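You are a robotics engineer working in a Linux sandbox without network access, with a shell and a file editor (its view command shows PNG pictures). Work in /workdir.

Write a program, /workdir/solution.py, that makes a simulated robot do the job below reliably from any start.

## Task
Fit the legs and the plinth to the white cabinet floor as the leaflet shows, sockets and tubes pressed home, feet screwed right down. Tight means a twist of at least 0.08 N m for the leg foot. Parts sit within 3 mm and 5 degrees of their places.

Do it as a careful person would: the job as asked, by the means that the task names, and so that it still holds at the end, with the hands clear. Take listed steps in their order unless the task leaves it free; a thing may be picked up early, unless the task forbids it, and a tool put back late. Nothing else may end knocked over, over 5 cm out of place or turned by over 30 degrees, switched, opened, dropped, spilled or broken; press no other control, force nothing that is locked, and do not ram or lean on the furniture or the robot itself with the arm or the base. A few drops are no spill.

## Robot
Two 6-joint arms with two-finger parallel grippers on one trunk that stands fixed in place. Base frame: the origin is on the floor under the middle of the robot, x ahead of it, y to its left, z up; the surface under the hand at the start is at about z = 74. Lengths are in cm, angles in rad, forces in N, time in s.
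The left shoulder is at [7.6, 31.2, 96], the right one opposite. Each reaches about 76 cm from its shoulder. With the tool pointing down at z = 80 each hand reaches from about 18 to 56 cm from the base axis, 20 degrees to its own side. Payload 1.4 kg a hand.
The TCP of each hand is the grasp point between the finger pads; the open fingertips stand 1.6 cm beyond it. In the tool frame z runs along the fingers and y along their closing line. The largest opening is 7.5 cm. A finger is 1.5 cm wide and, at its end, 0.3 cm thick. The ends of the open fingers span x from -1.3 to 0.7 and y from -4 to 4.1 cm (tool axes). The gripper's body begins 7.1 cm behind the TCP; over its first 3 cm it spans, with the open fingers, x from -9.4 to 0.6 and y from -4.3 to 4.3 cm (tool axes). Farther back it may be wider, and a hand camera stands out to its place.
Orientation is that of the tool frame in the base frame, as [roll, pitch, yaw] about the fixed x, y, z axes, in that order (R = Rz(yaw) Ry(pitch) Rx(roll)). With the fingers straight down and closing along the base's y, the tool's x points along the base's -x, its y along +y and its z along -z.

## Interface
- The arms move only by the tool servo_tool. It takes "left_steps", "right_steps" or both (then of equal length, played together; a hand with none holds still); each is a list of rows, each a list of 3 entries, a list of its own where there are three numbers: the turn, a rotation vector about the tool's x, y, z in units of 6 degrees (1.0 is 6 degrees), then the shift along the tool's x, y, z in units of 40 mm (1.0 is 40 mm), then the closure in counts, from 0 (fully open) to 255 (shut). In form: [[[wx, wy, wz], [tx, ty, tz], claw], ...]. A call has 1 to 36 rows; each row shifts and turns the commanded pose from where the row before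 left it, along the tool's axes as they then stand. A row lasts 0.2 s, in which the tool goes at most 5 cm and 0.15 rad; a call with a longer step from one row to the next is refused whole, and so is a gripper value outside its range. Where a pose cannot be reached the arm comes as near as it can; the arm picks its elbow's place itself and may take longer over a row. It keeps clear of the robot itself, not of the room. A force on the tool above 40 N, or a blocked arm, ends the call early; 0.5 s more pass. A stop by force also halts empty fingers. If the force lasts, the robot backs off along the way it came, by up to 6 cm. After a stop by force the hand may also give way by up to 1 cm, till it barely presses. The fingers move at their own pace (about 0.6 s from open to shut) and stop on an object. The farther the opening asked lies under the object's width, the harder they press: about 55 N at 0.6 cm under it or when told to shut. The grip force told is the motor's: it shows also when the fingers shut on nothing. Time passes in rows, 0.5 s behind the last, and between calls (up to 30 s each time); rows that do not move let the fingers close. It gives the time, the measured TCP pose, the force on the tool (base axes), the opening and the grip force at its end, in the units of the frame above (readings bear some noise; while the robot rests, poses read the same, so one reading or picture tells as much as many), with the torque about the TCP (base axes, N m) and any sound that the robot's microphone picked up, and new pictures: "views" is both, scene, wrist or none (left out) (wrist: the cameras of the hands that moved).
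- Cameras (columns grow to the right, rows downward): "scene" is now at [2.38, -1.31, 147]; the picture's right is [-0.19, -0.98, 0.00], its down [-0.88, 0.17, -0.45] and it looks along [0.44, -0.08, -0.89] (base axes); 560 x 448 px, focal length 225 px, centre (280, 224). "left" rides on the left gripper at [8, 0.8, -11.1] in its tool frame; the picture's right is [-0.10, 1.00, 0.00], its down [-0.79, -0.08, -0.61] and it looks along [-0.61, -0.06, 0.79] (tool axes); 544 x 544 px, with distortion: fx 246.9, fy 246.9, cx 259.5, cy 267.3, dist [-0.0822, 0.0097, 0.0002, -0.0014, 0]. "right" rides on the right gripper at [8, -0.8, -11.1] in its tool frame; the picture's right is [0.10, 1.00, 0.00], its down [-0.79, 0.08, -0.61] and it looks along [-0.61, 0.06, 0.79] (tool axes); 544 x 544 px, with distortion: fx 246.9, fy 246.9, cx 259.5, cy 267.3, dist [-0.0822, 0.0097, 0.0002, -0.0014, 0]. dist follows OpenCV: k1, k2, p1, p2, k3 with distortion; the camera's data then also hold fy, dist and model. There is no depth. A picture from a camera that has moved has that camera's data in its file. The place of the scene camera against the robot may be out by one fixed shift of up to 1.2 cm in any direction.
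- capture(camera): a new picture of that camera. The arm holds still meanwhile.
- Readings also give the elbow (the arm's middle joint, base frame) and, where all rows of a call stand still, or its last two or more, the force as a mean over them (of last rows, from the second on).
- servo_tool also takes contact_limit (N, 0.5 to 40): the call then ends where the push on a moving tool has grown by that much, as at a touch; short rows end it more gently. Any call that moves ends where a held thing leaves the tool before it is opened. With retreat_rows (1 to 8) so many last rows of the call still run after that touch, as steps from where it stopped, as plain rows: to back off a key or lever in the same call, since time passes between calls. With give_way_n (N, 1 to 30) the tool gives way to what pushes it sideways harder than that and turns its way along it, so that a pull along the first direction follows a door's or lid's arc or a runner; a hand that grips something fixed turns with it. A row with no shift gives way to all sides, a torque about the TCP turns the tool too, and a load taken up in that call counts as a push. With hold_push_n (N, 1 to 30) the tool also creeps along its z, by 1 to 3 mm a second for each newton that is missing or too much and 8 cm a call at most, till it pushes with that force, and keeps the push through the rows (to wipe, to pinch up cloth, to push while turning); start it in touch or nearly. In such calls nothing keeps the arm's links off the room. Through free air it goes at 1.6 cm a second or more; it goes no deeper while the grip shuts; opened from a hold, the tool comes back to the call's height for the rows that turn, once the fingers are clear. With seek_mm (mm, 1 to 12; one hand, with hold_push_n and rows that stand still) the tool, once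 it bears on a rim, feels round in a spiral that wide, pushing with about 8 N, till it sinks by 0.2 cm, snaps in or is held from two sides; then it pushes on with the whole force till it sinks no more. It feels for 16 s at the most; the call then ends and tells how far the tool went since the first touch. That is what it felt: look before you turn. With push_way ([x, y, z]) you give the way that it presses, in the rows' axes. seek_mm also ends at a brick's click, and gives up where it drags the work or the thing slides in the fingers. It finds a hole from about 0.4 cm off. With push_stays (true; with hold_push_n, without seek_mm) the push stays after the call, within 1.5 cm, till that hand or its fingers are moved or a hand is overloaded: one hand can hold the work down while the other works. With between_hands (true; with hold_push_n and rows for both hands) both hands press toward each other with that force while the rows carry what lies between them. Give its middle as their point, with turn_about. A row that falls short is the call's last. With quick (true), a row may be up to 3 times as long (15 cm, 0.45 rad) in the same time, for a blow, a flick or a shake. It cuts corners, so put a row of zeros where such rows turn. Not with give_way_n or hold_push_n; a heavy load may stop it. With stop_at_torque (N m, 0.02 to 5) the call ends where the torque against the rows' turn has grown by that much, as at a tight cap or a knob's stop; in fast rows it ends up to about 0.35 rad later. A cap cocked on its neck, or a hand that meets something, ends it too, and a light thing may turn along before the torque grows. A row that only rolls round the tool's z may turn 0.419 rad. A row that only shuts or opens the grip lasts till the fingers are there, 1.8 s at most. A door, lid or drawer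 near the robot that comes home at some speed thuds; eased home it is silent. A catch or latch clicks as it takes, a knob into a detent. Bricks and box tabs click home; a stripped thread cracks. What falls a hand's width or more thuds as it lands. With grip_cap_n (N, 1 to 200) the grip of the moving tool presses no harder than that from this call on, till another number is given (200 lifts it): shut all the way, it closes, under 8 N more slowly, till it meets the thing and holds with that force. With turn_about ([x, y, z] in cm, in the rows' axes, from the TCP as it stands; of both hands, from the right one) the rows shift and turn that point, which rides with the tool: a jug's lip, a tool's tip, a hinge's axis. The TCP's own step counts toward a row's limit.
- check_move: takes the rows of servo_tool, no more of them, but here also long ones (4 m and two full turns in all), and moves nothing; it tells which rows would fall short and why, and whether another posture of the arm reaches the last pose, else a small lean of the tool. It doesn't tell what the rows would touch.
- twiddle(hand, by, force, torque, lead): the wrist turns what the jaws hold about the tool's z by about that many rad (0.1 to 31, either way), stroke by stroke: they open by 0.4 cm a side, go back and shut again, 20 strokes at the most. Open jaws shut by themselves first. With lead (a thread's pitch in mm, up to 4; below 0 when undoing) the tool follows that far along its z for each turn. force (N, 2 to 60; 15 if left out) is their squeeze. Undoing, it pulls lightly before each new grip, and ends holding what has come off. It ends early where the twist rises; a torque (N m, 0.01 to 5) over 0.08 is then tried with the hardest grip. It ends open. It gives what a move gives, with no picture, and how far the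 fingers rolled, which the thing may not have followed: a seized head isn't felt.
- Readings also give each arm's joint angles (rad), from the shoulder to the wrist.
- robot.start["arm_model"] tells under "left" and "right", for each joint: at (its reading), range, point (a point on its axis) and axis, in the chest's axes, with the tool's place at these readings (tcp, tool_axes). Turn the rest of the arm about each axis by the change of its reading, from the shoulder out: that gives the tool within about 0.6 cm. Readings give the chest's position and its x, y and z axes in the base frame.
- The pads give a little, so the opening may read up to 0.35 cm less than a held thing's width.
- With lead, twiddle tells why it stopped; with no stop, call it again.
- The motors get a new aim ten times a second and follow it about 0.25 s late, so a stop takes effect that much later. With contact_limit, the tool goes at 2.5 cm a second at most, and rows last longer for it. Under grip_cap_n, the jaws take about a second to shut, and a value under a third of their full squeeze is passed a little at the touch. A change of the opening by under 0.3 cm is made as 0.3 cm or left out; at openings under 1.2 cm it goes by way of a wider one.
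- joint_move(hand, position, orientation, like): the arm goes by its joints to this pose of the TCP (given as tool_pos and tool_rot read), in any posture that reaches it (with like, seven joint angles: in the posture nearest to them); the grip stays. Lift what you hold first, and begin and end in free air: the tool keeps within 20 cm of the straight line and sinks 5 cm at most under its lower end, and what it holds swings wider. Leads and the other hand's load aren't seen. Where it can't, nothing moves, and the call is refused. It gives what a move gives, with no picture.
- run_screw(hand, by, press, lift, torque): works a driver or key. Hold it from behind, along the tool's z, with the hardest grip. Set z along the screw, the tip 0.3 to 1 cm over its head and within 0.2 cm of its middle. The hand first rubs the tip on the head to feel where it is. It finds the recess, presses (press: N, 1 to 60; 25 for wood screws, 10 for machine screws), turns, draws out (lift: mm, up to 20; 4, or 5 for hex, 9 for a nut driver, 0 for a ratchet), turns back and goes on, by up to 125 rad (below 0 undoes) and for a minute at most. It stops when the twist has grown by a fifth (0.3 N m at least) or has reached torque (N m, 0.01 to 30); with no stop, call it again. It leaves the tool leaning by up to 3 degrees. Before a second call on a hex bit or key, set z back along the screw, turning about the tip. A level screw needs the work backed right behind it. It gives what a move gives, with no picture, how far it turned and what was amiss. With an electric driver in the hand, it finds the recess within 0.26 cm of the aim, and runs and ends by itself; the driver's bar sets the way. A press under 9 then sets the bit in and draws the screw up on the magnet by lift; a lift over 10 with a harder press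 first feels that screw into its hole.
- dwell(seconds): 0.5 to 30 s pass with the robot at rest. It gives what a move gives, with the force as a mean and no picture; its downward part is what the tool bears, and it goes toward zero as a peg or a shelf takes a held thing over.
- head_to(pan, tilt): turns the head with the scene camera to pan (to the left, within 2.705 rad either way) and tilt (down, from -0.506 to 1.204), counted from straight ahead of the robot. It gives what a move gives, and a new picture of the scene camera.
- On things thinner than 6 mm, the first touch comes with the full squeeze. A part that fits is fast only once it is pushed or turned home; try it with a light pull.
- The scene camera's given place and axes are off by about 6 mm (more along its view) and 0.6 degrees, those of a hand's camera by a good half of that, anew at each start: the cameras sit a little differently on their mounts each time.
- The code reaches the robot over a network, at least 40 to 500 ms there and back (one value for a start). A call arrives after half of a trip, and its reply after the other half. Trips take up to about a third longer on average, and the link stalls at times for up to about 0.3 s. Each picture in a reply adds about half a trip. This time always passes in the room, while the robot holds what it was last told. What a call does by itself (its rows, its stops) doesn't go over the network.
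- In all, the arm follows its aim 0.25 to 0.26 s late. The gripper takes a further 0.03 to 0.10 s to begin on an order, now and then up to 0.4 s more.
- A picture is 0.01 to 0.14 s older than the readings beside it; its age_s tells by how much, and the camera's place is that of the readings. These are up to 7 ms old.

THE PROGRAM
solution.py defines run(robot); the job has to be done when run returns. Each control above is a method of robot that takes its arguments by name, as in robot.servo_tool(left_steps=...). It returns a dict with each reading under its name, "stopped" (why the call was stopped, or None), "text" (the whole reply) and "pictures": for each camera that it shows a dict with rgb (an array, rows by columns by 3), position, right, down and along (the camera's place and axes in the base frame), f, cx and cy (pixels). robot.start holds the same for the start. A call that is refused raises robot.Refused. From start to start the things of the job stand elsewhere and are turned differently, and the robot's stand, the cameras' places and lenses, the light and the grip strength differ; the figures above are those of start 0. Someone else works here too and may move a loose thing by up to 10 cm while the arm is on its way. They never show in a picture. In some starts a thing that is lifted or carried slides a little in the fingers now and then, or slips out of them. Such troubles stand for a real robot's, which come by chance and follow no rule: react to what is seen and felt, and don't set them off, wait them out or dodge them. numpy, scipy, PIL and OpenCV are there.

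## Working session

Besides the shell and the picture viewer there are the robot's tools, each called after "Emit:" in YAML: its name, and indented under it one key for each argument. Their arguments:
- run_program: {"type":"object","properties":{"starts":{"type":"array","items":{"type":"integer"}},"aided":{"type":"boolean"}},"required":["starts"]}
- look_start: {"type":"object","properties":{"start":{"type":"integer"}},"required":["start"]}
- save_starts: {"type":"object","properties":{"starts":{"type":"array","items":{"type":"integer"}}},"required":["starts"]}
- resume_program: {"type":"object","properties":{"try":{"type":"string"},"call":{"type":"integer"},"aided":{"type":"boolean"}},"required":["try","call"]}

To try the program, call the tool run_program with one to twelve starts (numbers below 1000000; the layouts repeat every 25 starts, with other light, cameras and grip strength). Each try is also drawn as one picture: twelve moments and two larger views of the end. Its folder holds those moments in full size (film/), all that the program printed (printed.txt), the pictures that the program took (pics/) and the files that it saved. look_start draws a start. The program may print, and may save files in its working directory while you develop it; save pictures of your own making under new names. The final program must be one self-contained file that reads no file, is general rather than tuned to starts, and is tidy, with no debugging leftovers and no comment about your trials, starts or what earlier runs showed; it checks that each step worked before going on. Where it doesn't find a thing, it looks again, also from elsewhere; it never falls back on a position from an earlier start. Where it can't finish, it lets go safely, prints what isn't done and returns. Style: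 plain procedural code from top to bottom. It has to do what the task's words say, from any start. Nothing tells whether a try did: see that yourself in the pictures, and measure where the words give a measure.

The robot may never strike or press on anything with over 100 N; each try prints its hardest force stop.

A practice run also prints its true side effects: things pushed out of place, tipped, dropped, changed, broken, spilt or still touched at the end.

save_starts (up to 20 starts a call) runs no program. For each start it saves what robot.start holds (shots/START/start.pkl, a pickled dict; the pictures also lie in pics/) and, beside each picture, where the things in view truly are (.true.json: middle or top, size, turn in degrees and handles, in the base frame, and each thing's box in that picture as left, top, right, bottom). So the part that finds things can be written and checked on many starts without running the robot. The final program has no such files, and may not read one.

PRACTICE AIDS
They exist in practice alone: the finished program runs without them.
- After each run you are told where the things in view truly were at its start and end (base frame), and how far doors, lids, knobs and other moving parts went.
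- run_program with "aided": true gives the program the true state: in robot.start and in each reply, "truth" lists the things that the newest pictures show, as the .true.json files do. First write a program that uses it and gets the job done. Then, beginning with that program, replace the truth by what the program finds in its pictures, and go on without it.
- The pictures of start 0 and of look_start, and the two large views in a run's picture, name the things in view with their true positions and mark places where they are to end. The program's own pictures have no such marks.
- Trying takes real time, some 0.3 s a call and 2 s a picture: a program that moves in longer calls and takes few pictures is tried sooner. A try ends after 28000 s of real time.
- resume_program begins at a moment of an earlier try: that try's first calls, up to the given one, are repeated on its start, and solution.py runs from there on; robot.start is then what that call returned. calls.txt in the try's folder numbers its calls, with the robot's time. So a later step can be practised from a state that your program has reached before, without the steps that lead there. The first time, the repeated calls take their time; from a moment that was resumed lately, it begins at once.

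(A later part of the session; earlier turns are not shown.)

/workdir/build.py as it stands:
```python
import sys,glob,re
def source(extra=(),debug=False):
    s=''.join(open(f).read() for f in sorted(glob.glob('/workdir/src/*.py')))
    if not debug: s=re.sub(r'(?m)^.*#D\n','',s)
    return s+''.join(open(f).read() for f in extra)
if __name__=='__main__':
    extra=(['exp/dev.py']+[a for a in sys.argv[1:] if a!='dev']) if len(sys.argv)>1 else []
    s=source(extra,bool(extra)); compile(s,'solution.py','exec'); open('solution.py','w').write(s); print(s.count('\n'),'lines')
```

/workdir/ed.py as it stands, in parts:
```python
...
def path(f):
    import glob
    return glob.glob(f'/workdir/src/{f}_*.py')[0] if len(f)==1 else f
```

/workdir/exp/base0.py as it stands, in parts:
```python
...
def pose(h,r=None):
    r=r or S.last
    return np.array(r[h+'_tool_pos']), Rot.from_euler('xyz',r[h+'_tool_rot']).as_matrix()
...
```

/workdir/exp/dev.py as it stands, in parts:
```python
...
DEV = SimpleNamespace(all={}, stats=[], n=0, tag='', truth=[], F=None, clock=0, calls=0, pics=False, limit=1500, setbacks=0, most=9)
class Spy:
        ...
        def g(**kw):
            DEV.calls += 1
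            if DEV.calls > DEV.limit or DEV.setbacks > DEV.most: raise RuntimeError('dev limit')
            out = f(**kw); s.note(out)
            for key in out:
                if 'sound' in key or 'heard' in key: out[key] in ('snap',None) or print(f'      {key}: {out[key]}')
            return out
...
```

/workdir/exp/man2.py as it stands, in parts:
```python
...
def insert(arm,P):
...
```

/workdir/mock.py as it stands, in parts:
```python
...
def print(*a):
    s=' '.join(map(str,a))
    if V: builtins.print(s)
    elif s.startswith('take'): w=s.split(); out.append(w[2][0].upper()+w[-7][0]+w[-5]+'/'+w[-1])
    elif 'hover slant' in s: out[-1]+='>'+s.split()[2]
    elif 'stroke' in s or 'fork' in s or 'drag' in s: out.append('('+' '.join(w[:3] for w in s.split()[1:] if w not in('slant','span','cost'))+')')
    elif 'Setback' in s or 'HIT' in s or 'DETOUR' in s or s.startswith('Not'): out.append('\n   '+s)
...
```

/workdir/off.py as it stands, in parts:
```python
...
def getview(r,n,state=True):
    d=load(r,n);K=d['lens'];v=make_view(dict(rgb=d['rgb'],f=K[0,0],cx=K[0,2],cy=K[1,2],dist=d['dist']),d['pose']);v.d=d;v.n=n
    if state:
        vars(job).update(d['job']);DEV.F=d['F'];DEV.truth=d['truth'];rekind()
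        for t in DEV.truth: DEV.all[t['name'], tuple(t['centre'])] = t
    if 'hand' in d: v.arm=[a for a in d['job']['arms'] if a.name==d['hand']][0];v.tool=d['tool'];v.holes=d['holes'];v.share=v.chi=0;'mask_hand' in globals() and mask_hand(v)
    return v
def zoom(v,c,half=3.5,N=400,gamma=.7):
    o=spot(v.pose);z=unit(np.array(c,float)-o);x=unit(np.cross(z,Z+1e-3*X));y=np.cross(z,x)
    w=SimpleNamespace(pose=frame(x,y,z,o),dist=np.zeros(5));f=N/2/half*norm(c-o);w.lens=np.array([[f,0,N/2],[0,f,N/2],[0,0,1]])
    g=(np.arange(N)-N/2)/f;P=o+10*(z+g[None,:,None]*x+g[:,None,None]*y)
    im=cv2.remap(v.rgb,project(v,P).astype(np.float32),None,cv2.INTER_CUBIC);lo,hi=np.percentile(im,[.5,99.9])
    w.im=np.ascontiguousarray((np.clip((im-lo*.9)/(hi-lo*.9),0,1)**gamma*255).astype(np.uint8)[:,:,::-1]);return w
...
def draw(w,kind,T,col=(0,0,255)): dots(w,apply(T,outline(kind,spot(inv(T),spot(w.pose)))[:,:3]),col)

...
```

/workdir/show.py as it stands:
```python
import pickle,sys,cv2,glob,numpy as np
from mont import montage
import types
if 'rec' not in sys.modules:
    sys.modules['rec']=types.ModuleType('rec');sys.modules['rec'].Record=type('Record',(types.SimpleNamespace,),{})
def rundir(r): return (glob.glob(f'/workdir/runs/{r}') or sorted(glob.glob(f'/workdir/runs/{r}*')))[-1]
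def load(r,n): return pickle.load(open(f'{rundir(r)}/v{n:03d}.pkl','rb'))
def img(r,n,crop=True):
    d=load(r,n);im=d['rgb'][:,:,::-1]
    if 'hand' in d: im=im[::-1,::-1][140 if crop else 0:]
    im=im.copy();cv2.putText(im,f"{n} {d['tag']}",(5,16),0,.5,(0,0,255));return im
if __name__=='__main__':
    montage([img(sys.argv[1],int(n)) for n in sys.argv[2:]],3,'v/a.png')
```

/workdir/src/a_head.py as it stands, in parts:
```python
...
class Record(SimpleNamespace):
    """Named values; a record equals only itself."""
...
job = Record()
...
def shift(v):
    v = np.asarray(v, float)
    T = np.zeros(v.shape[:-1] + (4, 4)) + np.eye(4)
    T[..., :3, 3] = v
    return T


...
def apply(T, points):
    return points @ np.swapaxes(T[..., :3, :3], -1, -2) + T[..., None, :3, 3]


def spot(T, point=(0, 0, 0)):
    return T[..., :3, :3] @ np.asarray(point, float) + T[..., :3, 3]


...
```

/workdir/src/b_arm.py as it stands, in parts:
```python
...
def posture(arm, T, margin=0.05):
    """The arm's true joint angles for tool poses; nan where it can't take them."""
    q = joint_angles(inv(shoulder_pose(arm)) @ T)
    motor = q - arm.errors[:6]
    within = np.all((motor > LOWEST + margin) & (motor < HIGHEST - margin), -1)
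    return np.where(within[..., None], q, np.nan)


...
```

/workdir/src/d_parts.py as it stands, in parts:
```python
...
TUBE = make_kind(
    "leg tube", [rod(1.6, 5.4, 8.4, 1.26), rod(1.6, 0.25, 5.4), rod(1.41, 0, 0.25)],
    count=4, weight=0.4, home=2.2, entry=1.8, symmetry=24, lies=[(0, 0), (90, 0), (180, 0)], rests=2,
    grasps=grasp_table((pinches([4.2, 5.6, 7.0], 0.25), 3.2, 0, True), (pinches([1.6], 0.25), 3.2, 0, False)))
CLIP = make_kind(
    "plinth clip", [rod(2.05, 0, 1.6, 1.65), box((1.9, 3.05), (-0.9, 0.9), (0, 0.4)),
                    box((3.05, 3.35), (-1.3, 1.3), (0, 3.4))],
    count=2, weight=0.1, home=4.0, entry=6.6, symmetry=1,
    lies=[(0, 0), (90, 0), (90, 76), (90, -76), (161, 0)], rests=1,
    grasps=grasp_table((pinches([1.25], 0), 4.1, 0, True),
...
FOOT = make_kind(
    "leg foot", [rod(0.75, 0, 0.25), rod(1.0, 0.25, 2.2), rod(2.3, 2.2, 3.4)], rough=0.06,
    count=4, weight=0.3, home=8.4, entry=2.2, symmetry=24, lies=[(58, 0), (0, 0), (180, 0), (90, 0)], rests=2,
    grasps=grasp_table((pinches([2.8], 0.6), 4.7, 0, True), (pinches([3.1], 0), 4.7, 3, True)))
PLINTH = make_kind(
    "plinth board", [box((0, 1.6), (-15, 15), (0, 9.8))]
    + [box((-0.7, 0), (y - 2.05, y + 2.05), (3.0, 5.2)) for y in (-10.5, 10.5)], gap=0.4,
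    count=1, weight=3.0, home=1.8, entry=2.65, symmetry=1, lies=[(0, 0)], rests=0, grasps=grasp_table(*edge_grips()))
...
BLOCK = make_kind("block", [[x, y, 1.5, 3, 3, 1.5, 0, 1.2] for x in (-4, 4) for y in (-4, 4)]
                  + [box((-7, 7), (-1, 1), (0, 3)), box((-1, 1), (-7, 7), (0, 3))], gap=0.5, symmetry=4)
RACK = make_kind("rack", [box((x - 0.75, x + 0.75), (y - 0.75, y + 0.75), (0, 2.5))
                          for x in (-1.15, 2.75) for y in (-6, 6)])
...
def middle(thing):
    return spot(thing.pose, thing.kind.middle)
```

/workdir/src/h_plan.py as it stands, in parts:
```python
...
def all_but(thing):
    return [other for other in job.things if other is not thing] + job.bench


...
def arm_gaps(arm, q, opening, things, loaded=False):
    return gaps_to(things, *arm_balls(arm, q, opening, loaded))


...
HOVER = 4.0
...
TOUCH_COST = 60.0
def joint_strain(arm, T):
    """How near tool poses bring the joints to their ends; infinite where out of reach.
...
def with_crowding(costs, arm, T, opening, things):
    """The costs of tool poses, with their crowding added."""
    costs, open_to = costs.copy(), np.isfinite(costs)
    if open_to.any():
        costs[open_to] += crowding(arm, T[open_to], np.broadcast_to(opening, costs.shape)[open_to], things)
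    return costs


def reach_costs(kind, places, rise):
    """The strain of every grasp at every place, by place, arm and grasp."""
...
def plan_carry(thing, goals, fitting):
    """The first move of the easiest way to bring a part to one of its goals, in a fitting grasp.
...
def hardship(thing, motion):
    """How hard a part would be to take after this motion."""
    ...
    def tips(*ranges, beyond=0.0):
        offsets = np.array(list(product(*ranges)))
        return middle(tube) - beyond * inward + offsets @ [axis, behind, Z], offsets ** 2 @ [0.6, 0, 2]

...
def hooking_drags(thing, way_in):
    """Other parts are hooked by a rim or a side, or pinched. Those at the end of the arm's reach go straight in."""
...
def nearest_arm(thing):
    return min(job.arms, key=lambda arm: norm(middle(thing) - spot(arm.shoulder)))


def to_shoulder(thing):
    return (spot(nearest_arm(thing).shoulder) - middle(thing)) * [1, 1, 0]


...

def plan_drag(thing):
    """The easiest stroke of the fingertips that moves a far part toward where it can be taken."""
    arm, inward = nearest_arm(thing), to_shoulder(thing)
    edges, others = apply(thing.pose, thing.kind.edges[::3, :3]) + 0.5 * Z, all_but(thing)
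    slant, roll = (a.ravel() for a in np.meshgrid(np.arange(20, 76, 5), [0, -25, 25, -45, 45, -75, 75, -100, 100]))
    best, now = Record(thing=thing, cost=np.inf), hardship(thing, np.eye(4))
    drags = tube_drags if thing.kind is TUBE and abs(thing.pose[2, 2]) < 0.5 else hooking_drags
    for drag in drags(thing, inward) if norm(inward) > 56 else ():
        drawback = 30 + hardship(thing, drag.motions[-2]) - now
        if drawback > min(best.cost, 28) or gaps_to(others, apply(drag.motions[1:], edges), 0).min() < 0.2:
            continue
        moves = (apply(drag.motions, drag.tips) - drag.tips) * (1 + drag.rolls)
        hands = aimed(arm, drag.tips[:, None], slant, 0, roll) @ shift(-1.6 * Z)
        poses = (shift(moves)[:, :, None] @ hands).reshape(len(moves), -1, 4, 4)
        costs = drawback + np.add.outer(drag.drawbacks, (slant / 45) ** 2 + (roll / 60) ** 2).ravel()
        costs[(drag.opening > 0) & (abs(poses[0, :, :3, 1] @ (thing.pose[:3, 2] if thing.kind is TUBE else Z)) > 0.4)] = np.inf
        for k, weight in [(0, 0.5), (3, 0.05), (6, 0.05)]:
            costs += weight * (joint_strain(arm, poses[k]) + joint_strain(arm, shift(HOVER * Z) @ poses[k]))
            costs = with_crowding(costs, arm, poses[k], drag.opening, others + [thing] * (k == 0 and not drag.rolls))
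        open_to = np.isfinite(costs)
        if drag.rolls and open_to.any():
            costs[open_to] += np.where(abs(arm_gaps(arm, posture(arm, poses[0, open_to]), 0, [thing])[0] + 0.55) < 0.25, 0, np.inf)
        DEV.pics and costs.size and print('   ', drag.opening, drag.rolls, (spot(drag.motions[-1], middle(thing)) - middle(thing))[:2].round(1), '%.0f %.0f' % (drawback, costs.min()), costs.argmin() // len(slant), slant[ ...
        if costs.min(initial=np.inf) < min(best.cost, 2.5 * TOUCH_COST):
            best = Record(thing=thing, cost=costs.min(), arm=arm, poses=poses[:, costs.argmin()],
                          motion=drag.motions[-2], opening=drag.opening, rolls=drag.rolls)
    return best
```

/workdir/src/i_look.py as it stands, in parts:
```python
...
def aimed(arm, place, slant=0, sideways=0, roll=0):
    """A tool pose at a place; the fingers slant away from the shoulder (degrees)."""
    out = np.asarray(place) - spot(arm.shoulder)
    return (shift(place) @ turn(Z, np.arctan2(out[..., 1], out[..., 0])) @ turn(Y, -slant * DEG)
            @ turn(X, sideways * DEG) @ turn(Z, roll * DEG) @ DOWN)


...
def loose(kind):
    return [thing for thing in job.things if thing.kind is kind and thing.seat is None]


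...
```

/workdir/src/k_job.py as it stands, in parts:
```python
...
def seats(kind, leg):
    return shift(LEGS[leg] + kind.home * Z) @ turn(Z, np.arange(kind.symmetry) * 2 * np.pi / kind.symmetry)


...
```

```bash
cd /workdir && cat > /tmp/a.py <<'E'
exec(open('/workdir/off.py').read())
import time
for n in (150,159,168):
  v=getview('042_start257',n)
  for a in job.arms: a.shunned=[]
  t=max(loose(CLIP),key=lambda t:norm(to_shoulder(t)))
  arm, inward = nearest_arm(t), to_shoulder(t)
  others=all_but(t)
  now=hardship(t,np.eye(4))
  slant, side, roll = (a.ravel() for a in np.meshgrid(np.arange(30, 76, 5), [-30,-15,0,15,30], np.arange(-120,121,15)))
  for drag in hooking_drags(t,inward):
   for frac in (1,.5):
    if frac<1 and norm(spot(drag.motions[-1]))>4.5: continue
    t0=time.time()
    mo=shift(spot(drag.motions)*frac)
    moves = (apply(mo, drag.tips) - drag.tips)
    hands = aimed(arm, drag.tips[:, None], slant, side, roll) @ shift(-1.6 * Z)
    poses = (shift(moves)[:, :, None] @ hands).reshape(len(moves), -1, 4, 4)
    drawback=30+hardship(t,mo[-2])-now
    costs = drawback + np.add.outer(drag.drawbacks, (slant / 45) ** 2 + (roll / 60) ** 2+(side/20)**2).ravel()
    costs[(drag.opening > 0) & (abs(poses[0, :, :3, 1] @ Z) > 0.4)] = np.inf
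    for k, weight in [(0, 0.5), (3, 0.05), (6, 0.05)]:
        costs += weight * (joint_strain(arm, poses[k]) + joint_strain(arm, shift(HOVER * Z) @ poses[k]))
        costs = with_crowding(costs, arm, poses[k], drag.opening, others + [t] * (k == 0))
    j=costs.argmin();m=j%len(slant)
    print(n,drag.opening,spot(mo[-1]).round(1),'%.0f %.0f'%(drawback,costs.min()),slant[m],side[m],roll[m],(drag.tips[j//len(slant)]-middle(t)).round(1),'%.1fs'%(time.time()-t0))
E
python3 /tmp/a.py
```

```text
150 0.0 [-7.6  6.5  0. ] -5 158 50 0 60 [-0.1  1.4 -0.5] 1.2s
150 0.0 [-9.6  2.7  0. ] -9 158 50 -15 -60 [ 0.   0.  -0.5] 0.8s
150 0.0 [-9.9 -1.6  0. ] -6 83 60 -15 -75 [ 3.8  1.6 -0.5] 1.2s
150 0.0 [-5.3  4.6  0. ] -4 76 45 -15 -75 [-0.8  0.7 -0.5] 0.9s
150 0.0 [-6.7  1.9  0. ] -2 15 50 -15 -60 [-0.5  0.1 -0.5] 0.8s
150 0.0 [-6.9 -1.1  0. ] 11 31 50 -15 -75 [ 0.3  1.1 -0.5] 1.0s
150 0.0 [-3.   2.6  0. ] 18 97 45 -15 -75 [-0.8  0.7 -0.5] 1.0s
150 0.0 [-1.5  1.3  0. ] 23 37 55 -15 -60 [ 0.7  0.8 -0.5] 1.1s
150 0.0 [-3.9  1.1  0. ] 17 34 50 -15 -60 [-0.5  0.1 -0.5] 0.8s
150 0.0 [-1.9  0.5  0. ] 23 37 50 -15 -60 [-0.2  1.1 -0.5] 0.9s
150 0.0 [-3.9 -0.6  0. ] 18 34 60 -15 -75 [ 3.3  1.6 -0.5] 1.1s
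150 0.0 [-2.  -0.3  0. ] 23 37 50 -15 -75 [ 0.3  1.1 -0.5] 1.2s
150 7.2 [-7.7  2.2  0. ] -7 inf 30 -30 -120 [ 0.4 -0.1 -0.7] 0.1s
150 7.2 [-3.9  1.1  0. ] 17 inf 30 -30 -120 [ 0.4 -0.1 -0.7] 0.1s
150 7.2 [-1.9  0.5  0. ] 23 207 55 0 15 [0.  0.  0.3] 0.1s
159 0.0 [-7.6  6.5  0. ] -5 158 50 0 60 [-0.1  1.4 -0.5] 0.8s
159 0.0 [-9.6  2.7  0. ] -9 158 50 -15 -60 [ 0.   0.  -0.5] 0.8s
159 0.0 [-9.9 -1.6  0. ] -6 83 60 -15 -75 [ 3.8  1.6 -0.5] 0.9s
159 0.0 [-5.3  4.6  0. ] -4 76 45 -15 -75 [-0.8  0.7 -0.5] 0.9s
159 0.0 [-6.7  1.9  0. ] -2 15 50 -15 -60 [-0.5  0.1 -0.5] 0.7s
159 0.0 [-6.9 -1.1  0. ] 11 31 50 -15 -75 [ 0.3  1.1 -0.5] 0.9s
159 0.0 [-3.   2.6  0. ] 18 97 45 -15 -75 [-0.8  0.7 -0.5] 1.0s
159 0.0 [-1.5  1.3  0. ] 23 37 55 -15 -60 [ 0.7  0.8 -0.5] 0.8s
159 0.0 [-3.9  1.1  0. ] 17 34 50 -15 -60 [-0.5  0.1 -0.5] 0.7s
159 0.0 [-1.9  0.5  0. ] 23 37 50 -15 -60 [-0.2  1.1 -0.5] 0.7s
159 0.0 [-3.9 -0.6  0. ] 18 34 60 -15 -75 [ 3.3  1.6 -0.5] 0.9s
159 0.0 [-2.  -0.3  0. ] 23 37 50 -15 -75 [ 0.3  1.1 -0.5] 1.0s
159 7.2 [-7.7  2.2  0. ] -7 inf 30 -30 -120 [ 0.4 -0.1 -0.7] 0.1s
159 7.2 [-3.9  1.1  0. ] 17 inf 30 -30 -120 [ 0.4 -0.1 -0.7] 0.1s
159 7.2 [-1.9  0.5  0. ] 23 207 55 0 15 [0.  0.  0.3] 0.1s
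168 0.0 [-7.6  6.5  0. ] -5 160 50 0 60 [-0.1  1.4 -0.5] 0.7s
168 0.0 [-9.6  2.7  0. ] -9 159 50 -15 -60 [ 0.   0.  -0.5] 0.8s
168 0.0 [-9.9 -1.6  0. ] -6 83 60 -15 -75 [ 3.8  1.6 -0.5] 0.9s
168 0.0 [-5.3  4.6  0. ] -4 76 45 -15 -75 [-0.8  0.7 -0.5] 0.8s
168 0.0 [-6.7  1.9  0. ] -2 15 50 -15 -60 [-0.5  0.1 -0.5] 0.7s
168 0.0 [-6.9 -1.1  0. ] 3 84 50 -15 -75 [ 0.3  1.1 -0.5] 0.9s
168 0.0 [-3.   2.6  0. ] 18 97 45 -15 -75 [-0.8  0.7 -0.5] 0.8s
168 0.0 [-1.5  1.3  0. ] 23 37 55 -15 -60 [ 0.7  0.8 -0.5] 0.8s
168 0.0 [-3.9  1.1  0. ] 17 34 50 -15 -60 [-0.5  0.1 -0.5] 0.7s
168 0.0 [-1.9  0.5  0. ] 23 37 50 -15 -60 [-0.2  1.1 -0.5] 0.8s
168 0.0 [-3.9 -0.6  0. ] 18 34 60 -15 -75 [ 3.3  1.6 -0.5] 1.0s
168 0.0 [-2.  -0.3  0. ] 23 37 60 -15 -75 [ 3.3  1.6 -0.5] 0.9s
168 7.2 [-7.7  2.2  0. ] -7 inf 30 -30 -120 [ 0.4 -0.1 -0.7] 0.1s
168 7.2 [-3.9  1.1  0. ] 17 inf 30 -30 -120 [ 0.4 -0.1 -0.7] 0.1s
168 7.2 [-1.9  0.5  0. ] 23 137 55 0 15 [0.  0.  0.3] 0.1s
```

```bash
cd /workdir && grep -n -B3 -A12 "no leg foot that" runs/042_start108/log.txt | cut -c1-200 | head -60; cat src/d_parts.py | sed -n 95,192p
```

```text
184- 520 1468     v101 shut [-0.0 0.3 0.1  4.66 12.6 end [-0.3 1.1 -2.3 | -0.2 -0.1 1.2] 4.62 0.24 52 z 8.43 0.72 <0.8 1.0 -0.7 y13 t0/0>
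185- 525 1479     v102 shut [-0.1 0.2 -0.6 4.69 13.8 end [-4.2 6.5 -1.8 | 0.4 0.1 2.8] 4.62 0.41 50 z 8.42 0.77 <0.9 0.9 -0.8 y13 t0/0>
186- 530 1490     v103 shut [-0.4 0.7 0.2 4.69 14.4 end [-4.0 6.2 -1.3 | 0.3 0.2 3.1] 4.62 0.43 50 z 8.46 0.73 <0.8 0.9 -0.4 y13 t0/0>
187: 531 1492 Setback with leg foot 4: there is no leg foot that can be taken
188: 533 1495 Setback with leg foot 4: there is no leg foot that can be taken
189: 535 1498 Setback with leg foot 4: there is no leg foot that can be taken
190- 558 1571 SURVEY v112 [0, 0, 0, 1, 1] mouth [] [('blo', -8.0, -28.0), ('lea', 27.0, -11.0), ('rac', -1.0, -41.0)] [-21.69 -64.88]
191- 558 1571 take leg foot [-12. -38.   2.] right slant 40 moves 2 cost 121
192- 561 1583   close v113 0.64 cover 0.33 cal 0 0.00 0 [-0.2 -2.1 0.0 | -0.5 0.2 0.8] <-0.0 -0.9 -0.1 y-25 t58/58>
193- 563 1588     short [-1.8 0.2 4.5 | -0.2 0.9 -0.0]
194- 564 1589     short [-1.6 -1.3 3.9 | -0.8 0.6 0.1]
195- 566 1592   shut 4.73 [-1.2 -4.2 3.7 | -2.0 0.5 0.3]
196- 569 1601   in hand v114 cal 0 0.77 4 0.53 0.60 0.60 ('[0.9 0.3 -3.0 | 0.4 -0.7 -1.4]', '<0.1 -0.1 -0.8 y0 t57/58>')
197- 573 1610 take leg foot [-8.  0.  3.] right slant 28 moves 1 cost 8
198- 575 1616   close v115 0.66 cover 0.51 cal 0 0.86 4 [-1.3 -2.3 0.0 | 2.6 -2.0 -15.9] <-0.1 0.2 -0.2 y13 t58/58>
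199- 575 1616 take leg foot [-8. -1.  3.] right slant 9 moves 1 cost 9
200- 578 1627   close v116 0.69 cover -0.26 cal 0 0.79 3 [-0.2 0.1 -0.0 | 0.1 0.6 0.6] <-0.1 0.5 -0.3 y13 t58/59>
201- 581 1633   shut 4.59 [-0.0 -1.1 -0.1 | -0.3 -0.1 -0.1]
    low, high = (shape[:, :3] - shape[:, 3:6]).min(0), (shape[:, :3] + shape[:, 3:6]).max(0)
    return Record(name=name, shape=shape, gap=gap, rough=rough, berth=berth, edges=sharp_edges(shape, gap), low=low, high=high,
                  middle=(low + high) / 2, size=norm(high - low) / 2, height=high[2], **facts)


# ---------------------------------------------------------------- the parts and the bench

TABLE_HEIGHT = 74.0
FLOOR_TOP = 1.8
FLOOR_HALF = np.array([13.0, 15.0])
LEGS = np.array([[5.2, -10.5, 0], [5.2, 10.5, 0], [-8.5, -10.5, 0], [-8.5, 10.5, 0]])
PEGS = [(x, y) for x in (-2.1, 2.1) for y in (-2.1, 2.1)]
HOLES = np.array([leg + [x, y, FLOOR_TOP] for leg in LEGS for x, y in PEGS])
HOLE_RADIUS = 0.4
PITCH = 0.3


def pinches(heights, depth, sides=24):
    """Tool poses that pinch a part across its axis, from so many sides and at all slants."""
    height, around, slant = (a.ravel() for a in np.meshgrid(heights, np.arange(sides) / sides, np.arange(72) * 5))
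    return (shift(np.outer(height, Z)) @ turn(Z, around * 2 * np.pi) @ turn(Y, slant * DEG)
            @ shift([0.1 + 0.4 * depth, 0, depth - 0.85]))


def edge_grips():
    """Tool poses that take the plinth by its upper edge."""
    along, slant, height = (a.ravel() for a in np.meshgrid(np.arange(-6, 7), np.arange(-50, 51, 5), [7.5, 8.5]))
    poses = shift(np.outer(along, Y) + np.outer(height, Z) + 0.8 * X) @ turn(X, slant * DEG)
    return [(poses @ turn(Z, side * 90 * DEG) @ DOWN, 1.6, (along / 2) ** 2 + height - 7.5, True) for side in (-1, 1)]


def grasp_table(*sets):
    """Each set gives tool poses, the width they hold, their drawback and whether they can fit the part."""
    poses = np.concatenate([entry[0] for entry in sets])
    widths, drawbacks, fitting = (np.concatenate([np.broadcast_to(entry[k], len(entry[0])) for entry in sets])
                                  for k in (1, 2, 3))
    return Record(poses=poses, widths=widths, drawbacks=drawbacks, fitting=fitting)


# home: height of a part's underside once it is fitted; entry: how far above that it first
# meets its seat; lies: lean and roll of the ways it can lie; rests: how many of these are
# safe to put it down in; symmetry: like turns about its axis.
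SOCKET = make_kind(
    "leg socket", [rod(2.05, 1.25, 3.05, 1.75), box((-2.9, 2.9), (-2.9, 2.9), (0.85, 1.25), 0.7)]
    + [rod(0.3, 0, 0.85, x=x, y=y) for x, y in PEGS],
    count=4, weight=0.3, home=0.95, entry=0.85, symmetry=4, lies=[(0, 0), (62, 0), (117, 0), (180, 0)], rests=1,
    grasps=grasp_table((pinches([2.35], 0), 4.1, 0, True)))
TUBE = make_kind(
    "leg tube", [rod(1.6, 5.4, 8.4, 1.26), rod(1.6, 0.25, 5.4), rod(1.41, 0, 0.25)],
    count=4, weight=0.4, home=2.2, entry=1.8, symmetry=24, lies=[(0, 0), (90, 0), (180, 0)], rests=2,
    grasps=grasp_table((pinches([4.2, 5.6, 7.0], 0.25), 3.2, 0, True), (pinches([1.6], 0.25), 3.2, 0, False)))
CLIP = make_kind(
    "plinth clip", [rod(2.05, 0, 1.6, 1.65), box((1.9, 3.05), (-0.9, 0.9), (0, 0.4)),
                    box((3.05, 3.35), (-1.3, 1.3), (0, 3.4))],
    count=2, weight=0.1, home=4.0, entry=6.6, symmetry=1,
    lies=[(0, 0), (90, 0), (90, 76), (90, -76), (161, 0)], rests=1,
    grasps=grasp_table((pinches([1.25], 0), 4.1, 0, True),
                       (shift(3.2 * X) @ turn(Z, 90 * DEG) @ pinches([2.7], 0, sides=2), 0.3, 3, False)))
FOOT = make_kind(
    "leg foot", [rod(0.75, 0, 0.25), rod(1.0, 0.25, 2.2), rod(2.3, 2.2, 3.4)], rough=0.06,
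    count=4, weight=0.3, home=8.4, entry=2.2, symmetry=24, lies=[(58, 0), (0, 0), (180, 0), (90, 0)], rests=2,
    grasps=grasp_table((pinches([2.8], 0.6), 4.7, 0, True), (pinches([3.1], 0), 4.7, 3, True)))
PLINTH = make_kind(
    "plinth board", [box((0, 1.6), (-15, 15), (0, 9.8))]
    + [box((-0.7, 0), (y - 2.05, y + 2.05), (3.0, 5.2)) for y in (-10.5, 10.5)], gap=0.4,
    count=1, weight=3.0, home=1.8, entry=2.65, symmetry=1, lies=[(0, 0)], rests=0, grasps=grasp_table(*edge_grips()))
SMALL_PARTS = [SOCKET, TUBE, CLIP, FOOT]
END_FOR_END = shift(TUBE.height * Z) @ turn(X, np.pi)

FLOOR = make_kind("cabinet floor", [box((-13, 13), (-15, 15), (0, FLOOR_TOP))], gap=2)
FLOOR_FACE = make_kind("floor's upper face", [box((-13, 13), (-15, 15), (FLOOR_TOP, FLOOR_TOP))], gap=0.8)
STOPS = make_kind("floor's stops", [box((9 * x, 15 * x), (11 * y, 17 * y), (0, 1.2))
                                    for x in (-1, 1) for y in (-1, 1)], gap=2)
BLOCK = make_kind("block", [[x, y, 1.5, 3, 3, 1.5, 0, 1.2] for x in (-4, 4) for y in (-4, 4)]
                  + [box((-7, 7), (-1, 1), (0, 3)), box((-1, 1), (-7, 7), (0, 3))], gap=0.5, symmetry=4)
RACK = make_kind("rack", [box((x - 0.75, x + 0.75), (y - 0.75, y + 0.75), (0, 2.5))
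                          for x in (-1.15, 2.75) for y in (-6, 6)])
LEAFLET = make_kind("leaflet", [box((0.68 * z, 19), (-21.5, 21.5), (max(z - 1.5, 0), z + 1.5))
                                for z in range(0, 28, 3)], gap=4, symmetry=1)
TRUNK = make_kind("robot's trunk", [box((-20, 15), (-41, 41), (87.5, 89))], gap=4, berth=3.0)


def make_thing(kind, pose):
    """seat: the leg it sits on; fast: pressed or screwed home; mouth: how sure a tube's open end is."""
    return Record(kind=kind, pose=pose, seat=None, fast=False, mouth=0.0, presses=0, stray=0.0)


def resting(kind, lie=(0, 0), step=15):
    """The poses of a part that lies this way on a top, with its middle over the origin."""
    T = turn(Y, lie[0] * DEG) @ turn(Z, lie[1] * DEG) @ shift(-kind.middle)
    yaws = np.arange(0, 360 if lie[0] % 180 else 360 / kind.symmetry, step)
    return turn(Z, yaws * DEG) @ shift(-Z * apply(T, kind.edges[:, :3])[:, 2].min()) @ T


def middle(thing):
    return spot(thing.pose, thing.kind.middle)
```

```bash
cd /workdir && cat > /tmp/p.py <<'E'
import sys; sys.path.insert(0,'/workdir'); from ed import *
sub('h','''def plan_drag(thing):
    """The easiest stroke of the fingertips that moves a far part toward where it can be taken."""
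    arm, inward = nearest_arm(thing), to_shoulder(thing)
    edges, others = apply(thing.pose, thing.kind.edges[::3, :3]) + 0.5 * Z, all_but(thing)
    slant, roll = (a.ravel() for a in np.meshgrid(np.arange(20, 76, 5), [0, -25, 25, -45, 45, -75, 75, -100, 100]))
    best, now = Record(thing=thing, cost=np.inf), hardship(thing, np.eye(4))
    drags = tube_drags if thing.kind is TUBE and abs(thing.pose[2, 2]) < 0.5 else hooking_drags
    for drag in drags(thing, inward) if norm(inward) > 56 else ():
''','''def plan_drag(thing):
    """The easiest stroke of the fingertips that moves a far or hemmed-in part toward where it can be taken."""
    plan = Record(thing=thing, cost=np.inf)
    if norm(to_shoulder(thing)) > 56:
        plan = better_drag(plan, np.arange(20, 76, 5), [0], [0, -25, 25, -45, 45, -75, 75, -100, 100])
    if plan.cost > TOUCH_COST and hardship(thing, np.eye(4)) >= 20:
        plan = better_drag(plan, np.arange(0, 76, 5), np.arange(-30, 31, 15), np.arange(-120, 121, 15))
    return plan


def better_drag(best, *attitudes):
    """The best of a plan so far and all strokes with the hand at these slants, sideways leans and rolls."""
    thing = best.thing
    arm, now = nearest_arm(thing), hardship(thing, np.eye(4))
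    edges, others = apply(thing.pose, thing.kind.edges[::3, :3]) + 0.5 * Z, all_but(thing)
    slant, sideways, roll = (a.ravel() for a in np.meshgrid(*attitudes))
    drags = tube_drags if thing.kind is TUBE and abs(thing.pose[2, 2]) < 0.5 else hooking_drags
    for drag in drags(thing, to_shoulder(thing)):
''')
sub('h','hands = aimed(arm, drag.tips[:, None], slant, 0, roll) @ shift(-1.6 * Z)','hands = aimed(arm, drag.tips[:, None], slant, sideways, roll) @ shift(-1.6 * Z)')
sub('h','np.add.outer(drag.drawbacks, (slant / 45) ** 2 + (roll / 60) ** 2).ravel()','np.add.outer(drag.drawbacks, (slant / 45) ** 2 + (sideways / 20) ** 2 + (roll / 60) ** 2).ravel()')
sub('h',"slant[costs.argmin() % len(slant)], roll[costs.argmin() % len(slant)])  #D","slant[costs.argmin() % len(slant)], sideways[costs.argmin() % len(slant)], roll[costs.argmin() % len(slant)])  #D")
E
python3 /tmp/p.py; cat > /tmp/a.py <<'E'
exec(open('/workdir/off.py').read())
import time
for r,n,k in (('042_start257',150,CLIP),('042_start108',103,FOOT),('042_start108',112,FOOT)):
  v=getview(r,n)
  DEV.pics=True
  for a in job.arms: a.shunned=[]
  t=max([t for t in loose(k) if middle(t)[2]<3],key=lambda t:norm(to_shoulder(t)))
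  t0=time.time()
  print(middle(t),hardship(t,np.eye(4)),plan_carry(t,seats(k,1 if k is CLIP else 3),k.grasps.fitting).cost, plan_drag(t).cost,time.time()-t0)
E
python3 /tmp/a.py
```

```text
    0.0 False [-7.6  6.5] -5 inf 0 20 0 0
    0.0 False [-9.6  2.7] -9 inf 0 20 0 0
    0.0 False [-9.9 -1.6] -6 inf 0 20 0 0
    0.0 False [-5.3  4.6] -4 inf 0 20 0 0
    0.0 False [-6.7  1.9] -2 inf 0 20 0 0
    0.0 False [-6.9 -1.1] 11 229 9 50 0 45
    0.0 False [-3.   2.6] 18 181 11 55 0 45
    0.0 False [-3.9  1.1] 17 inf 0 20 0 0
    0.0 False [-3.9 -0.6] 18 174 9 50 0 45
    7.2 False [-7.7  2.2] -7 inf 0 20 0 0
    7.2 False [-3.9  1.1] 17 inf 0 20 0 0
    0.0 False [-7.6  6.5] -5 158 7 50 0 60
    0.0 False [-9.6  2.7] -9 158 23 50 -15 -60
    0.0 False [-9.9 -1.6] -6 83 21 60 -15 -75
    0.0 False [-5.3  4.6] -4 76 23 45 -15 -75
    0.0 False [-6.7  1.9] -2 15 21 50 -15 -60
    0.0 False [-6.9 -1.1] 11 31 13 50 -15 -75
    7.2 False [-7.7  2.2] -7 inf 0 0 -30 -120
[ 19.8 -35.6   1.7] 47.33740470141001 inf 15.48721217671719 8.071892261505127
[-11.6  -37.8    1.68] 20.0 inf inf 0.5434551239013672
[-11.6  -37.8    1.68] 20.0 inf inf 0.5560886859893799
```

```bash
cd /workdir && grep -n "take leg foot" runs/*_start{8,33,58,108}/log.txt | cut -c1-150; cat > /tmp/a.py <<'E'
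exec(open('/workdir/off.py').read())
v=getview('042_start108',113)
import json
t=loose(FOOT)[0]
w=zoom(v,middle(t),8,600); draw(w,FOOT,t.pose)
for b in job.bench+[x for x in job.things if x.kind is PLINTH]:
    if b.kind in (BLOCK,RACK,PLINTH): draw(w,b.kind,b.pose,(0,255,0)); print(b.kind.name,spot(b.pose))
cv2.imwrite('/workdir/v/a.png',w.im)
for n in (10,103,112):
    v=getview('042_start108',n)
    for t in loose(FOOT): print(n,middle(t),t.pose[:3,2])
for k in DEV.all:
    if 'foot' in k[0]: print(k, np.array(k[1])-DEV.F)
E
python3 /tmp/a.py
```

```text
runs/032_start8/log.txt:120: 307  860 take leg foot [  3. -36.   2.] right slant 0 moves 1 cost 6
runs/032_start8/log.txt:137: 372 1090 take leg foot [-18. -20.   2.] right slant 17 moves 2 cost 15
runs/032_start8/log.txt:141: 384 1122 take leg foot [-8.  0.  3.] right slant 28 moves 1 cost 8
runs/032_start8/log.txt:161: 465 1387 take leg foot [ 15. -48.   2.] right slant 40 moves 1 cost 12
runs/032_start8/log.txt:178: 532 1624 take leg foot [-12. -38.   2.] right slant 47 moves 2 cost 99
runs/032_start8/log.txt:182: 539 1645 take leg foot [-12. -38.   2.] right slant 36 moves 2 cost 99
runs/032_start8/log.txt:186: 551 1679 take leg foot [-8.  0.  3.] left slant 18 moves 1 cost 8
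runs/032_start8/log.txt:188: 554 1695 take leg foot [-7. -0.  3.] left slant 19 moves 1 cost 9
runs/032_start8/log.txt:190: 556 1706 take leg foot [-7. -0.  3.] left slant 23 moves 1 cost 9
runs/042_start108/log.txt:122: 285  744 take leg foot [  3. -36.   2.] right slant 35 moves 1 cost 9
runs/042_start108/log.txt:141: 360  979 take leg foot [ 15. -48.   2.] right slant 45 moves 1 cost 10
runs/042_start108/log.txt:162: 441 1221 take leg foot [-19. -20.   2.] right slant 17 moves 2 cost 15
runs/042_start108/log.txt:166: 454 1255 take leg foot [-8.  0.  3.] right slant 43 moves 1 cost 7
runs/042_start108/log.txt:168: 457 1265 take leg foot [-8. -1.  3.] right slant 38 moves 1 cost 8
runs/042_start108/log.txt:191: 558 1571 take leg foot [-12. -38.   2.] right slant 40 moves 2 cost 121
runs/042_start108/log.txt:197: 573 1610 take leg foot [-8.  0.  3.] right slant 28 moves 1 cost 8
runs/042_start108/log.txt:199: 575 1616 take leg foot [-8. -1.  3.] right slant 9 moves 1 cost 9
block [ -8.  -28.4   0. ]
rack [ -0.58 -41.05   0.  ]
plinth board [ -0.58 -41.05   0.  ]
103 [-11.6  -37.8    1.68] [ 0.57 -0.63  0.53]
112 [-11.6  -37.8    1.68] [ 0.57 -0.63  0.53]
('leg foot', (49.6, -14.6, 84.2)) [  5.1 -10.6  10.2]
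('leg foot', (35.9, -14.6, 84.2)) [ -8.6 -10.6  10.2]
('leg foot', (32.9, -41.7, 75.7)) [-11.6 -37.7   1.7]
('leg foot', (49.6, 6.4, 84.1)) [ 5.1 10.4 10.1]
('leg foot', (47.0, -39.8, 75.7)) [  2.5 -35.8   1.7]
('leg foot', (26.0, -24.4, 75.7)) [-18.5 -20.4   1.7]
('leg foot', (59.9, -52.2, 75.7)) [ 15.4 -48.2   1.7]grep: runs/*_start33/log.txt: No such file or directory
grep: runs/*_start58/log.txt: No such file or directory
```

View /workdir/v/a.png

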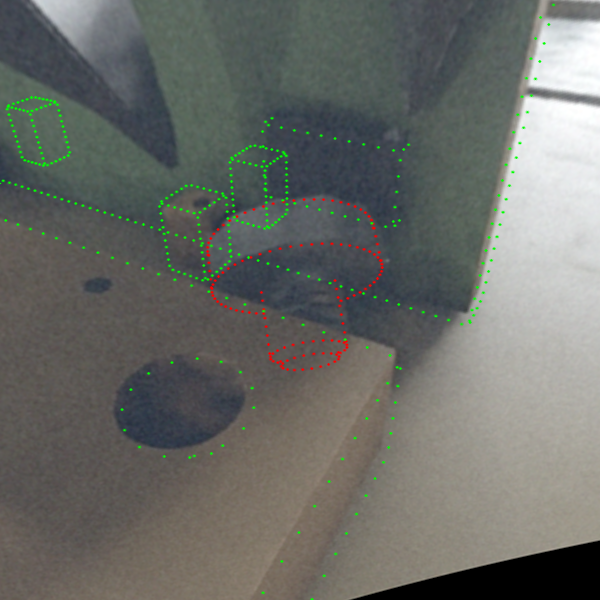

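```bash
cd /workdir && cat > /tmp/a.py <<'E'
exec(open('/workdir/off.py').read())
for n in (103,112):
  v=getview('042_start108',n)
  for a in job.arms: a.shunned=[]
  t=[t for t in loose(FOOT) if middle(t)[2]<3][0]
  print([(b.kind.name,spot(b.pose).round(2),round(np.degrees(np.arctan2(b.pose[1,0],b.pose[0,0])),1)) for b in job.bench+job.things if b.kind in (BLOCK,RACK,PLINTH)])
  arm=job.arms[1]; g=FOOT.grasps
  c=reach_costs(FOOT,t.pose[None],HOVER)[0][1]
  ok=np.nonzero(np.isfinite(c))[0]
  th=all_but(t)+[t]
  for op in (5.7,5.3):
    G=np.minimum(*(arm_gaps(arm, posture(arm, shift(l * Z) @ t.pose@g.poses[ok], -0.1), op, th) for l in (0,HOVER)))
    for i in np.argsort(-G.min(0))[:4]:
        T=t.pose@g.poses[ok[i]]
        print(n,op,round(c[ok[i]],1),g.drawbacks[ok[i]],T[:3,2],T[:3,1],[(th[k].kind.name,round(G[k,i],2)) for k in np.argsort(G[:,i])[:3]])
  print(plan_carry(t,seats(FOOT,3),g.fitting).cost)
E
python3 /tmp/a.py
```

```text
[('block', array([ -8. , -28.4,   0. ]), np.float64(-1.0)), ('rack', array([ -0.58, -41.05,   0.  ]), np.float64(-91.0)), ('plinth board', array([ -0.58, -41.05,   0.  ]), np.float64(-91.0))]
103 5.7 2.2 3 [ 0.25 -0.65 -0.71] [ 0.81  0.54 -0.22] [('plinth board', np.float64(-0.44)), ('block', np.float64(-0.38)), ('leg foot', np.float64(0.55))]
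103 5.7 2.2 0 [ 0.25 -0.65 -0.71] [ 0.81  0.54 -0.22] [('plinth board', np.float64(-0.49)), ('block', np.float64(-0.41)), ('table', np.float64(0.07))]
103 5.7 2.0 3 [ 0.2  -0.61 -0.77] [ 0.81  0.54 -0.22] [('plinth board', np.float64(-0.52)), ('block', np.float64(-0.24)), ('leg foot', np.float64(0.55))]
103 5.7 2.4 0 [ 0.29 -0.7  -0.65] [ 0.81  0.54 -0.22] [('block', np.float64(-0.52)), ('plinth board', np.float64(-0.45)), ('table', np.float64(0.1))]
103 5.3 2.2 3 [ 0.25 -0.65 -0.71] [ 0.81  0.54 -0.22] [('plinth board', np.float64(-0.39)), ('block', np.float64(-0.31)), ('leg foot', np.float64(0.35))]
103 5.3 2.4 3 [ 0.29 -0.7  -0.65] [ 0.81  0.54 -0.22] [('block', np.float64(-0.45)), ('plinth board', np.float64(-0.36)), ('leg foot', np.float64(0.35))]
103 5.3 2.2 0 [ 0.25 -0.65 -0.71] [ 0.81  0.54 -0.22] [('plinth board', np.float64(-0.46)), ('block', np.float64(-0.3)), ('table', np.float64(0.12))]
103 5.3 2.6 3 [ 0.34 -0.74 -0.59] [ 0.81  0.54 -0.22] [('block', np.float64(-0.47)), ('plinth board', np.float64(-0.42)), ('leg foot', np.float64(0.35))]
inf
[('block', array([ -8. , -28.4,   0. ]), np.float64(-1.0)), ('rack', array([ -0.58, -41.05,   0.  ]), np.float64(-91.0)), ('plinth board', array([ -0.58, -41.05,   0.  ]), np.float64(-91.0))]
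112 5.7 2.2 3 [ 0.25 -0.65 -0.71] [ 0.81  0.54 -0.22] [('plinth board', np.float64(-0.44)), ('block', np.float64(-0.38)), ('leg foot', np.float64(0.55))]
112 5.7 2.2 0 [ 0.25 -0.65 -0.71] [ 0.81  0.54 -0.22] [('plinth board', np.float64(-0.49)), ('block', np.float64(-0.41)), ('table', np.float64(0.07))]
112 5.7 2.0 3 [ 0.2  -0.61 -0.77] [ 0.81  0.54 -0.22] [('plinth board', np.float64(-0.52)), ('block', np.float64(-0.24)), ('leg foot', np.float64(0.55))]
112 5.7 2.4 0 [ 0.29 -0.7  -0.65] [ 0.81  0.54 -0.22] [('block', np.float64(-0.52)), ('plinth board', np.float64(-0.45)), ('table', np.float64(0.1))]
112 5.3 2.2 3 [ 0.25 -0.65 -0.71] [ 0.81  0.54 -0.22] [('plinth board', np.float64(-0.39)), ('block', np.float64(-0.31)), ('leg foot', np.float64(0.35))]
112 5.3 2.4 3 [ 0.29 -0.7  -0.65] [ 0.81  0.54 -0.22] [('block', np.float64(-0.45)), ('plinth board', np.float64(-0.36)), ('leg foot', np.float64(0.35))]
112 5.3 2.2 0 [ 0.25 -0.65 -0.71] [ 0.81  0.54 -0.22] [('plinth board', np.float64(-0.46)), ('block', np.float64(-0.3)), ('table', np.float64(0.12))]
112 5.3 2.6 3 [ 0.34 -0.74 -0.59] [ 0.81  0.54 -0.22] [('block', np.float64(-0.47)), ('plinth board', np.float64(-0.42)), ('leg foot', np.float64(0.35))]
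inf
```

```bash
cd /workdir && cat src/c_motion.py
```

```text
# ---------------------------------------------------------------- driving the joints

def closure(opening):
    return int(np.clip(round(255 * (1 - opening / 7.5)), 0, 255))


def command_rows(last, commands):
    """Turns and shifts of the tool for a run of motor commands, and the command after each; long steps are split up."""
    rows = []
    for command in commands:
        pieces = 1
        while True:
            between = np.linspace(last, command, pieces + 1)
            poses = joint_frames(between)[:, 6]
            steps = inv(poses[:-1]) @ poses[1:]
            turns = Rotation.from_matrix(steps[:, :3, :3]).as_rotvec()
            if norm(turns, axis=1).max() < 0.145 and norm(spot(steps), axis=1).max() < 4.8:
                break
            pieces += 1
        rows += zip((turns / (6 * DEG)).tolist(), (spot(steps) / 4).tolist(), between[1:])
        last = command
    return rows


def take_up_command(arm):
    """Set the commanded pose, which strays from its reckoning over many rows, to where the tool is."""
    command = np.clip(arm.motor, LOWEST, HIGHEST)
    T = arm.root @ joint_frames(command)[6]
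    try:
        reply = job.robot.joint_move(
            hand=arm.name, position=spot(T).tolist(), like=arm.reply[arm.name + "_joint angles"],
            orientation=Rotation.from_matrix(T[:3, :3]).as_euler("xyz").tolist())
    except job.robot.Refused:
        print('    refused')  #D
        return
    arm.command, arm.effort = command, np.zeros(6)
    read_arm(arm, reply)


def harmless(stop, arm, aim):
    """Whether a stop came only from the arm's trailing its aim, or from fingers that were to hold nothing."""
    trailing = "blocked" in stop and "on something" not in stop
    return (trailing or ("left the tool" in stop and not arm.load)) and abs(aim - arm.motor).max() < 0.15


def play(moves, picture=False):
    """Send each of these arms its run of motor commands; the runs are played together."""
    while any(map(len, moves.values())):
        runs = {arm: command_rows(arm.command, np.clip(commands, LOWEST, HIGHEST)) for arm, commands in moves.items()}
        count = max(map(len, runs.values()))
        for rows in runs.values():
            rows += [([0, 0, 0], [0, 0, 0], rows[-1][2])] * (count - len(rows))
        steps = {arm.name + "_steps": [[w, t, arm.claw] for w, t, _ in rows[:36]] for arm, rows in runs.items()}
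        reply = job.robot.servo_tool(**steps, views="wrist" if picture and count <= 36 else "none",
                                     grip_cap_n=job.squeeze)
        job.heard += str(reply.get("heard") or "")
        stop = reply["stopped"]
        done = min([count, 36] + [int(row) for row in re.findall(r"in row (\d+)", stop or "")])
        if stop or "out of reach" in reply["text"]: stop_note(reply, count)  #D
        for arm, rows in runs.items():
            arm.command = rows[done - 1][2]
            read_arm(arm, reply)
            trace(arm, rows[:36])  #D
            if stop:
                arm.command = arm.motor
            if stop or "out of reach" in reply["text"]:
                take_up_command(arm)
        if stop and not all(harmless(stop, arm, rows[done - 1][2]) for arm, rows in runs.items()):
            raise Setback(f"a move was {stop}")
        moves = {arm: [command for _, _, command in rows[done:]] for arm, rows in runs.items()}


def send(arm, commands, picture=False):
    play({arm: commands}, picture)


def motor_command(arm, q, way, effort):
    """The command that brings the joints to q, moving them this way against their friction."""
    torque = weight_torque(q) - effort
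    lag = FRICTION + LOAD_FRICTION * abs(torque) + np.where(way > 0, arm.lag[0], arm.lag[1])
    return q - arm.errors[:6] - arm.errors[18:24] * torque + way * (lag + arm.errors[24:]) + effort / STIFFNESS


def effort_for(arm, q, force, point=(0, 0, 1)):
    """Joint torques that bear the load and press down at a point of the tool, as far as they may."""
    effort = (arm.thrust - force * Z) @ shoulder_pose(arm)[:3, :3] @ joint_rates(q, point)[:3] / 100
    effort /= max(abs(effort / STIFFNESS).max() / MOST_LEAD, 1)
    if arm.load:
        effort += joint_rates(q, spot(arm.grip, arm.load.kind.middle))[2] * arm.load.kind.weight / 100
    return effort


def path_commands(arm, path, rest, press=0):
    """Motor commands from a run's first posture on, and how far each joint goes at last without turning back."""
    commands, last, run = [], path[0], np.zeros(6)
    for q in list(path[1:]) + [path[-1]] * rest:
        step = (q - last) * (abs(q - last) > 1e-4)
        last, run = q, np.where(step * run < 0, step, run + step)
        arm.effort = effort_for(arm, q, press)
        commands.append(motor_command(arm, q, np.sign(run), arm.effort) + DAMPING * step / ROW_TIME)
    return np.array(commands), run


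def follow_together(paths, rest=2, picture=False, press=0):
    """Take each of these arms along its run of postures, one a row: through free air, or pressing down."""
    runs = {arm: path_commands(arm, np.vstack([arm.q, path]), rest, press) for arm, path in paths.items()}
    play({arm: commands for arm, (commands, _) in runs.items()}, picture)
    for arm, (_, run) in runs.items() if rest >= 2 and not press else ():
        short = np.clip((paths[arm][-1] - arm.q) * np.sign(run), -0.01, 0.01)
        telling = (abs(run) > 0.008) | (short > 0)
        arm.lag = np.clip(arm.lag + 0.5 * short * telling * np.array([run > 0, run < 0]), -0.02, 0.02)


def follow(arm, path, **options):
    follow_together({arm: path}, **options)


def eased(rows):
    """Shares of a way, row by row, that start and end gently."""
    t = np.arange(1, rows + 1) / rows
    return t * t * (3 - 2 * t)


def straight_path(arm, goal, rows):
    start = tool_pose(arm)
    path = posture(arm, nudged(start, np.outer(eased(rows), step_to(start, goal))), 0.0)
    if np.isnan(path[-1]).any():
        raise Setback("a pose is out of reach")
    return path[~np.isnan(path).any(1)]


def upward_path(arm, rise, way=Z):
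    """Up by this much; the fingers slant outward rather than the arm should stretch."""
    start, path = tool_pose(arm), [arm.q]
    slants = np.outer(np.arange(0, 45, 0.5) * DEG, unit(np.cross(spot(start) - spot(arm.shoulder), Z)))
    for lift in eased(int(rise / 1.2) + 2) * rise:
        postures = posture(arm, nudged(shift(lift * way) @ start, np.c_[0 * slants, slants]), -0.03)
        path += list(postures[postures[:, 2] > min(arm.q[2], STRETCHED) - 0.01][:1])


def land(arm, goal, beyond=0.0, height=1.2):
    """Come down exactly on a tool pose from a height, and aim this far beyond it.

    The hand halts half way, with every joint on its way there, to see how far they lag.
    """
    q, above = posture(arm, shift(np.outer([0, height], Z)) @ goal, 0)
    if np.isnan(q + above).any():
        raise Setback("a pose is out of reach")
    way = np.where(q < above, -1, 1)
    run_up = way * np.maximum(RUN_UP - abs(q - above), 0)
    approach = q - np.outer([1, 0.85, 0.65, 0.5, 0.45], q - above) - np.outer([1, 0.8, 0.5, 0.33, 0.25], run_up)
    for _ in range(2):
        hop = upward_path(arm, max(goal[2, 3] + 0.85 * height - tool_pose(arm)[2, 3], 0))
        shares = eased(int(norm(spot(tool_pose(arm, hop[-1])) - spot(goal) - 0.85 * height * Z) / 0.8) + 2)
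        follow(arm, np.vstack([hop[2:], hop[-1] + np.outer(shares, approach[0] - hop[-1]), approach]))
        if np.all((arm.q - q) * way < 0.15 * RUN_UP):
            break
    heights = np.r_[height / 3, height / 4, np.arange(height / 8, -beyond, -0.3), -beyond]
    path = posture(arm, shift(np.outer(heights, Z)) @ goal, -0.05)
    send(arm, path[~np.isnan(path[:, 0])] + arm.command - arm.q)


def close_in(arm, goal):
    """Make up for what a landing fell short by, as it does far out."""
    for _ in range(2):
        if norm(spot(goal) - spot(tool_pose(arm))) > 0.3:
            print('    short', mmdeg(step_to(goal, tool_pose(arm))))  #D
            send(arm, [arm.command + 0.8 * (posture(arm, goal, 0) - arm.q)] * 2)


def swing_path(start, goal):
    poses = joint_frames(np.linspace(start, goal, 9))[:, 6]
    steps = np.array([step_to(a, b) for a, b in zip(poses, poses[1:])])
    rows = int(max(8 * norm(steps[:, :3], axis=1).max() / 4.0, 8 * norm(steps[:, 3:], axis=1).max() / 0.125,
                   abs(goal - start).max() / 0.16)) + 3
    speeds = np.minimum(np.minimum(np.arange(1, rows + 1), np.arange(rows, 0, -1) - 0.3), 3)
    return start + np.outer(np.cumsum(speeds) / speeds.sum(), goal - start)


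def set_fingers(arm, opening, rows=2, picture=False):
    arm.claw = closure(opening)
    send(arm, [arm.command] * rows, picture)
```

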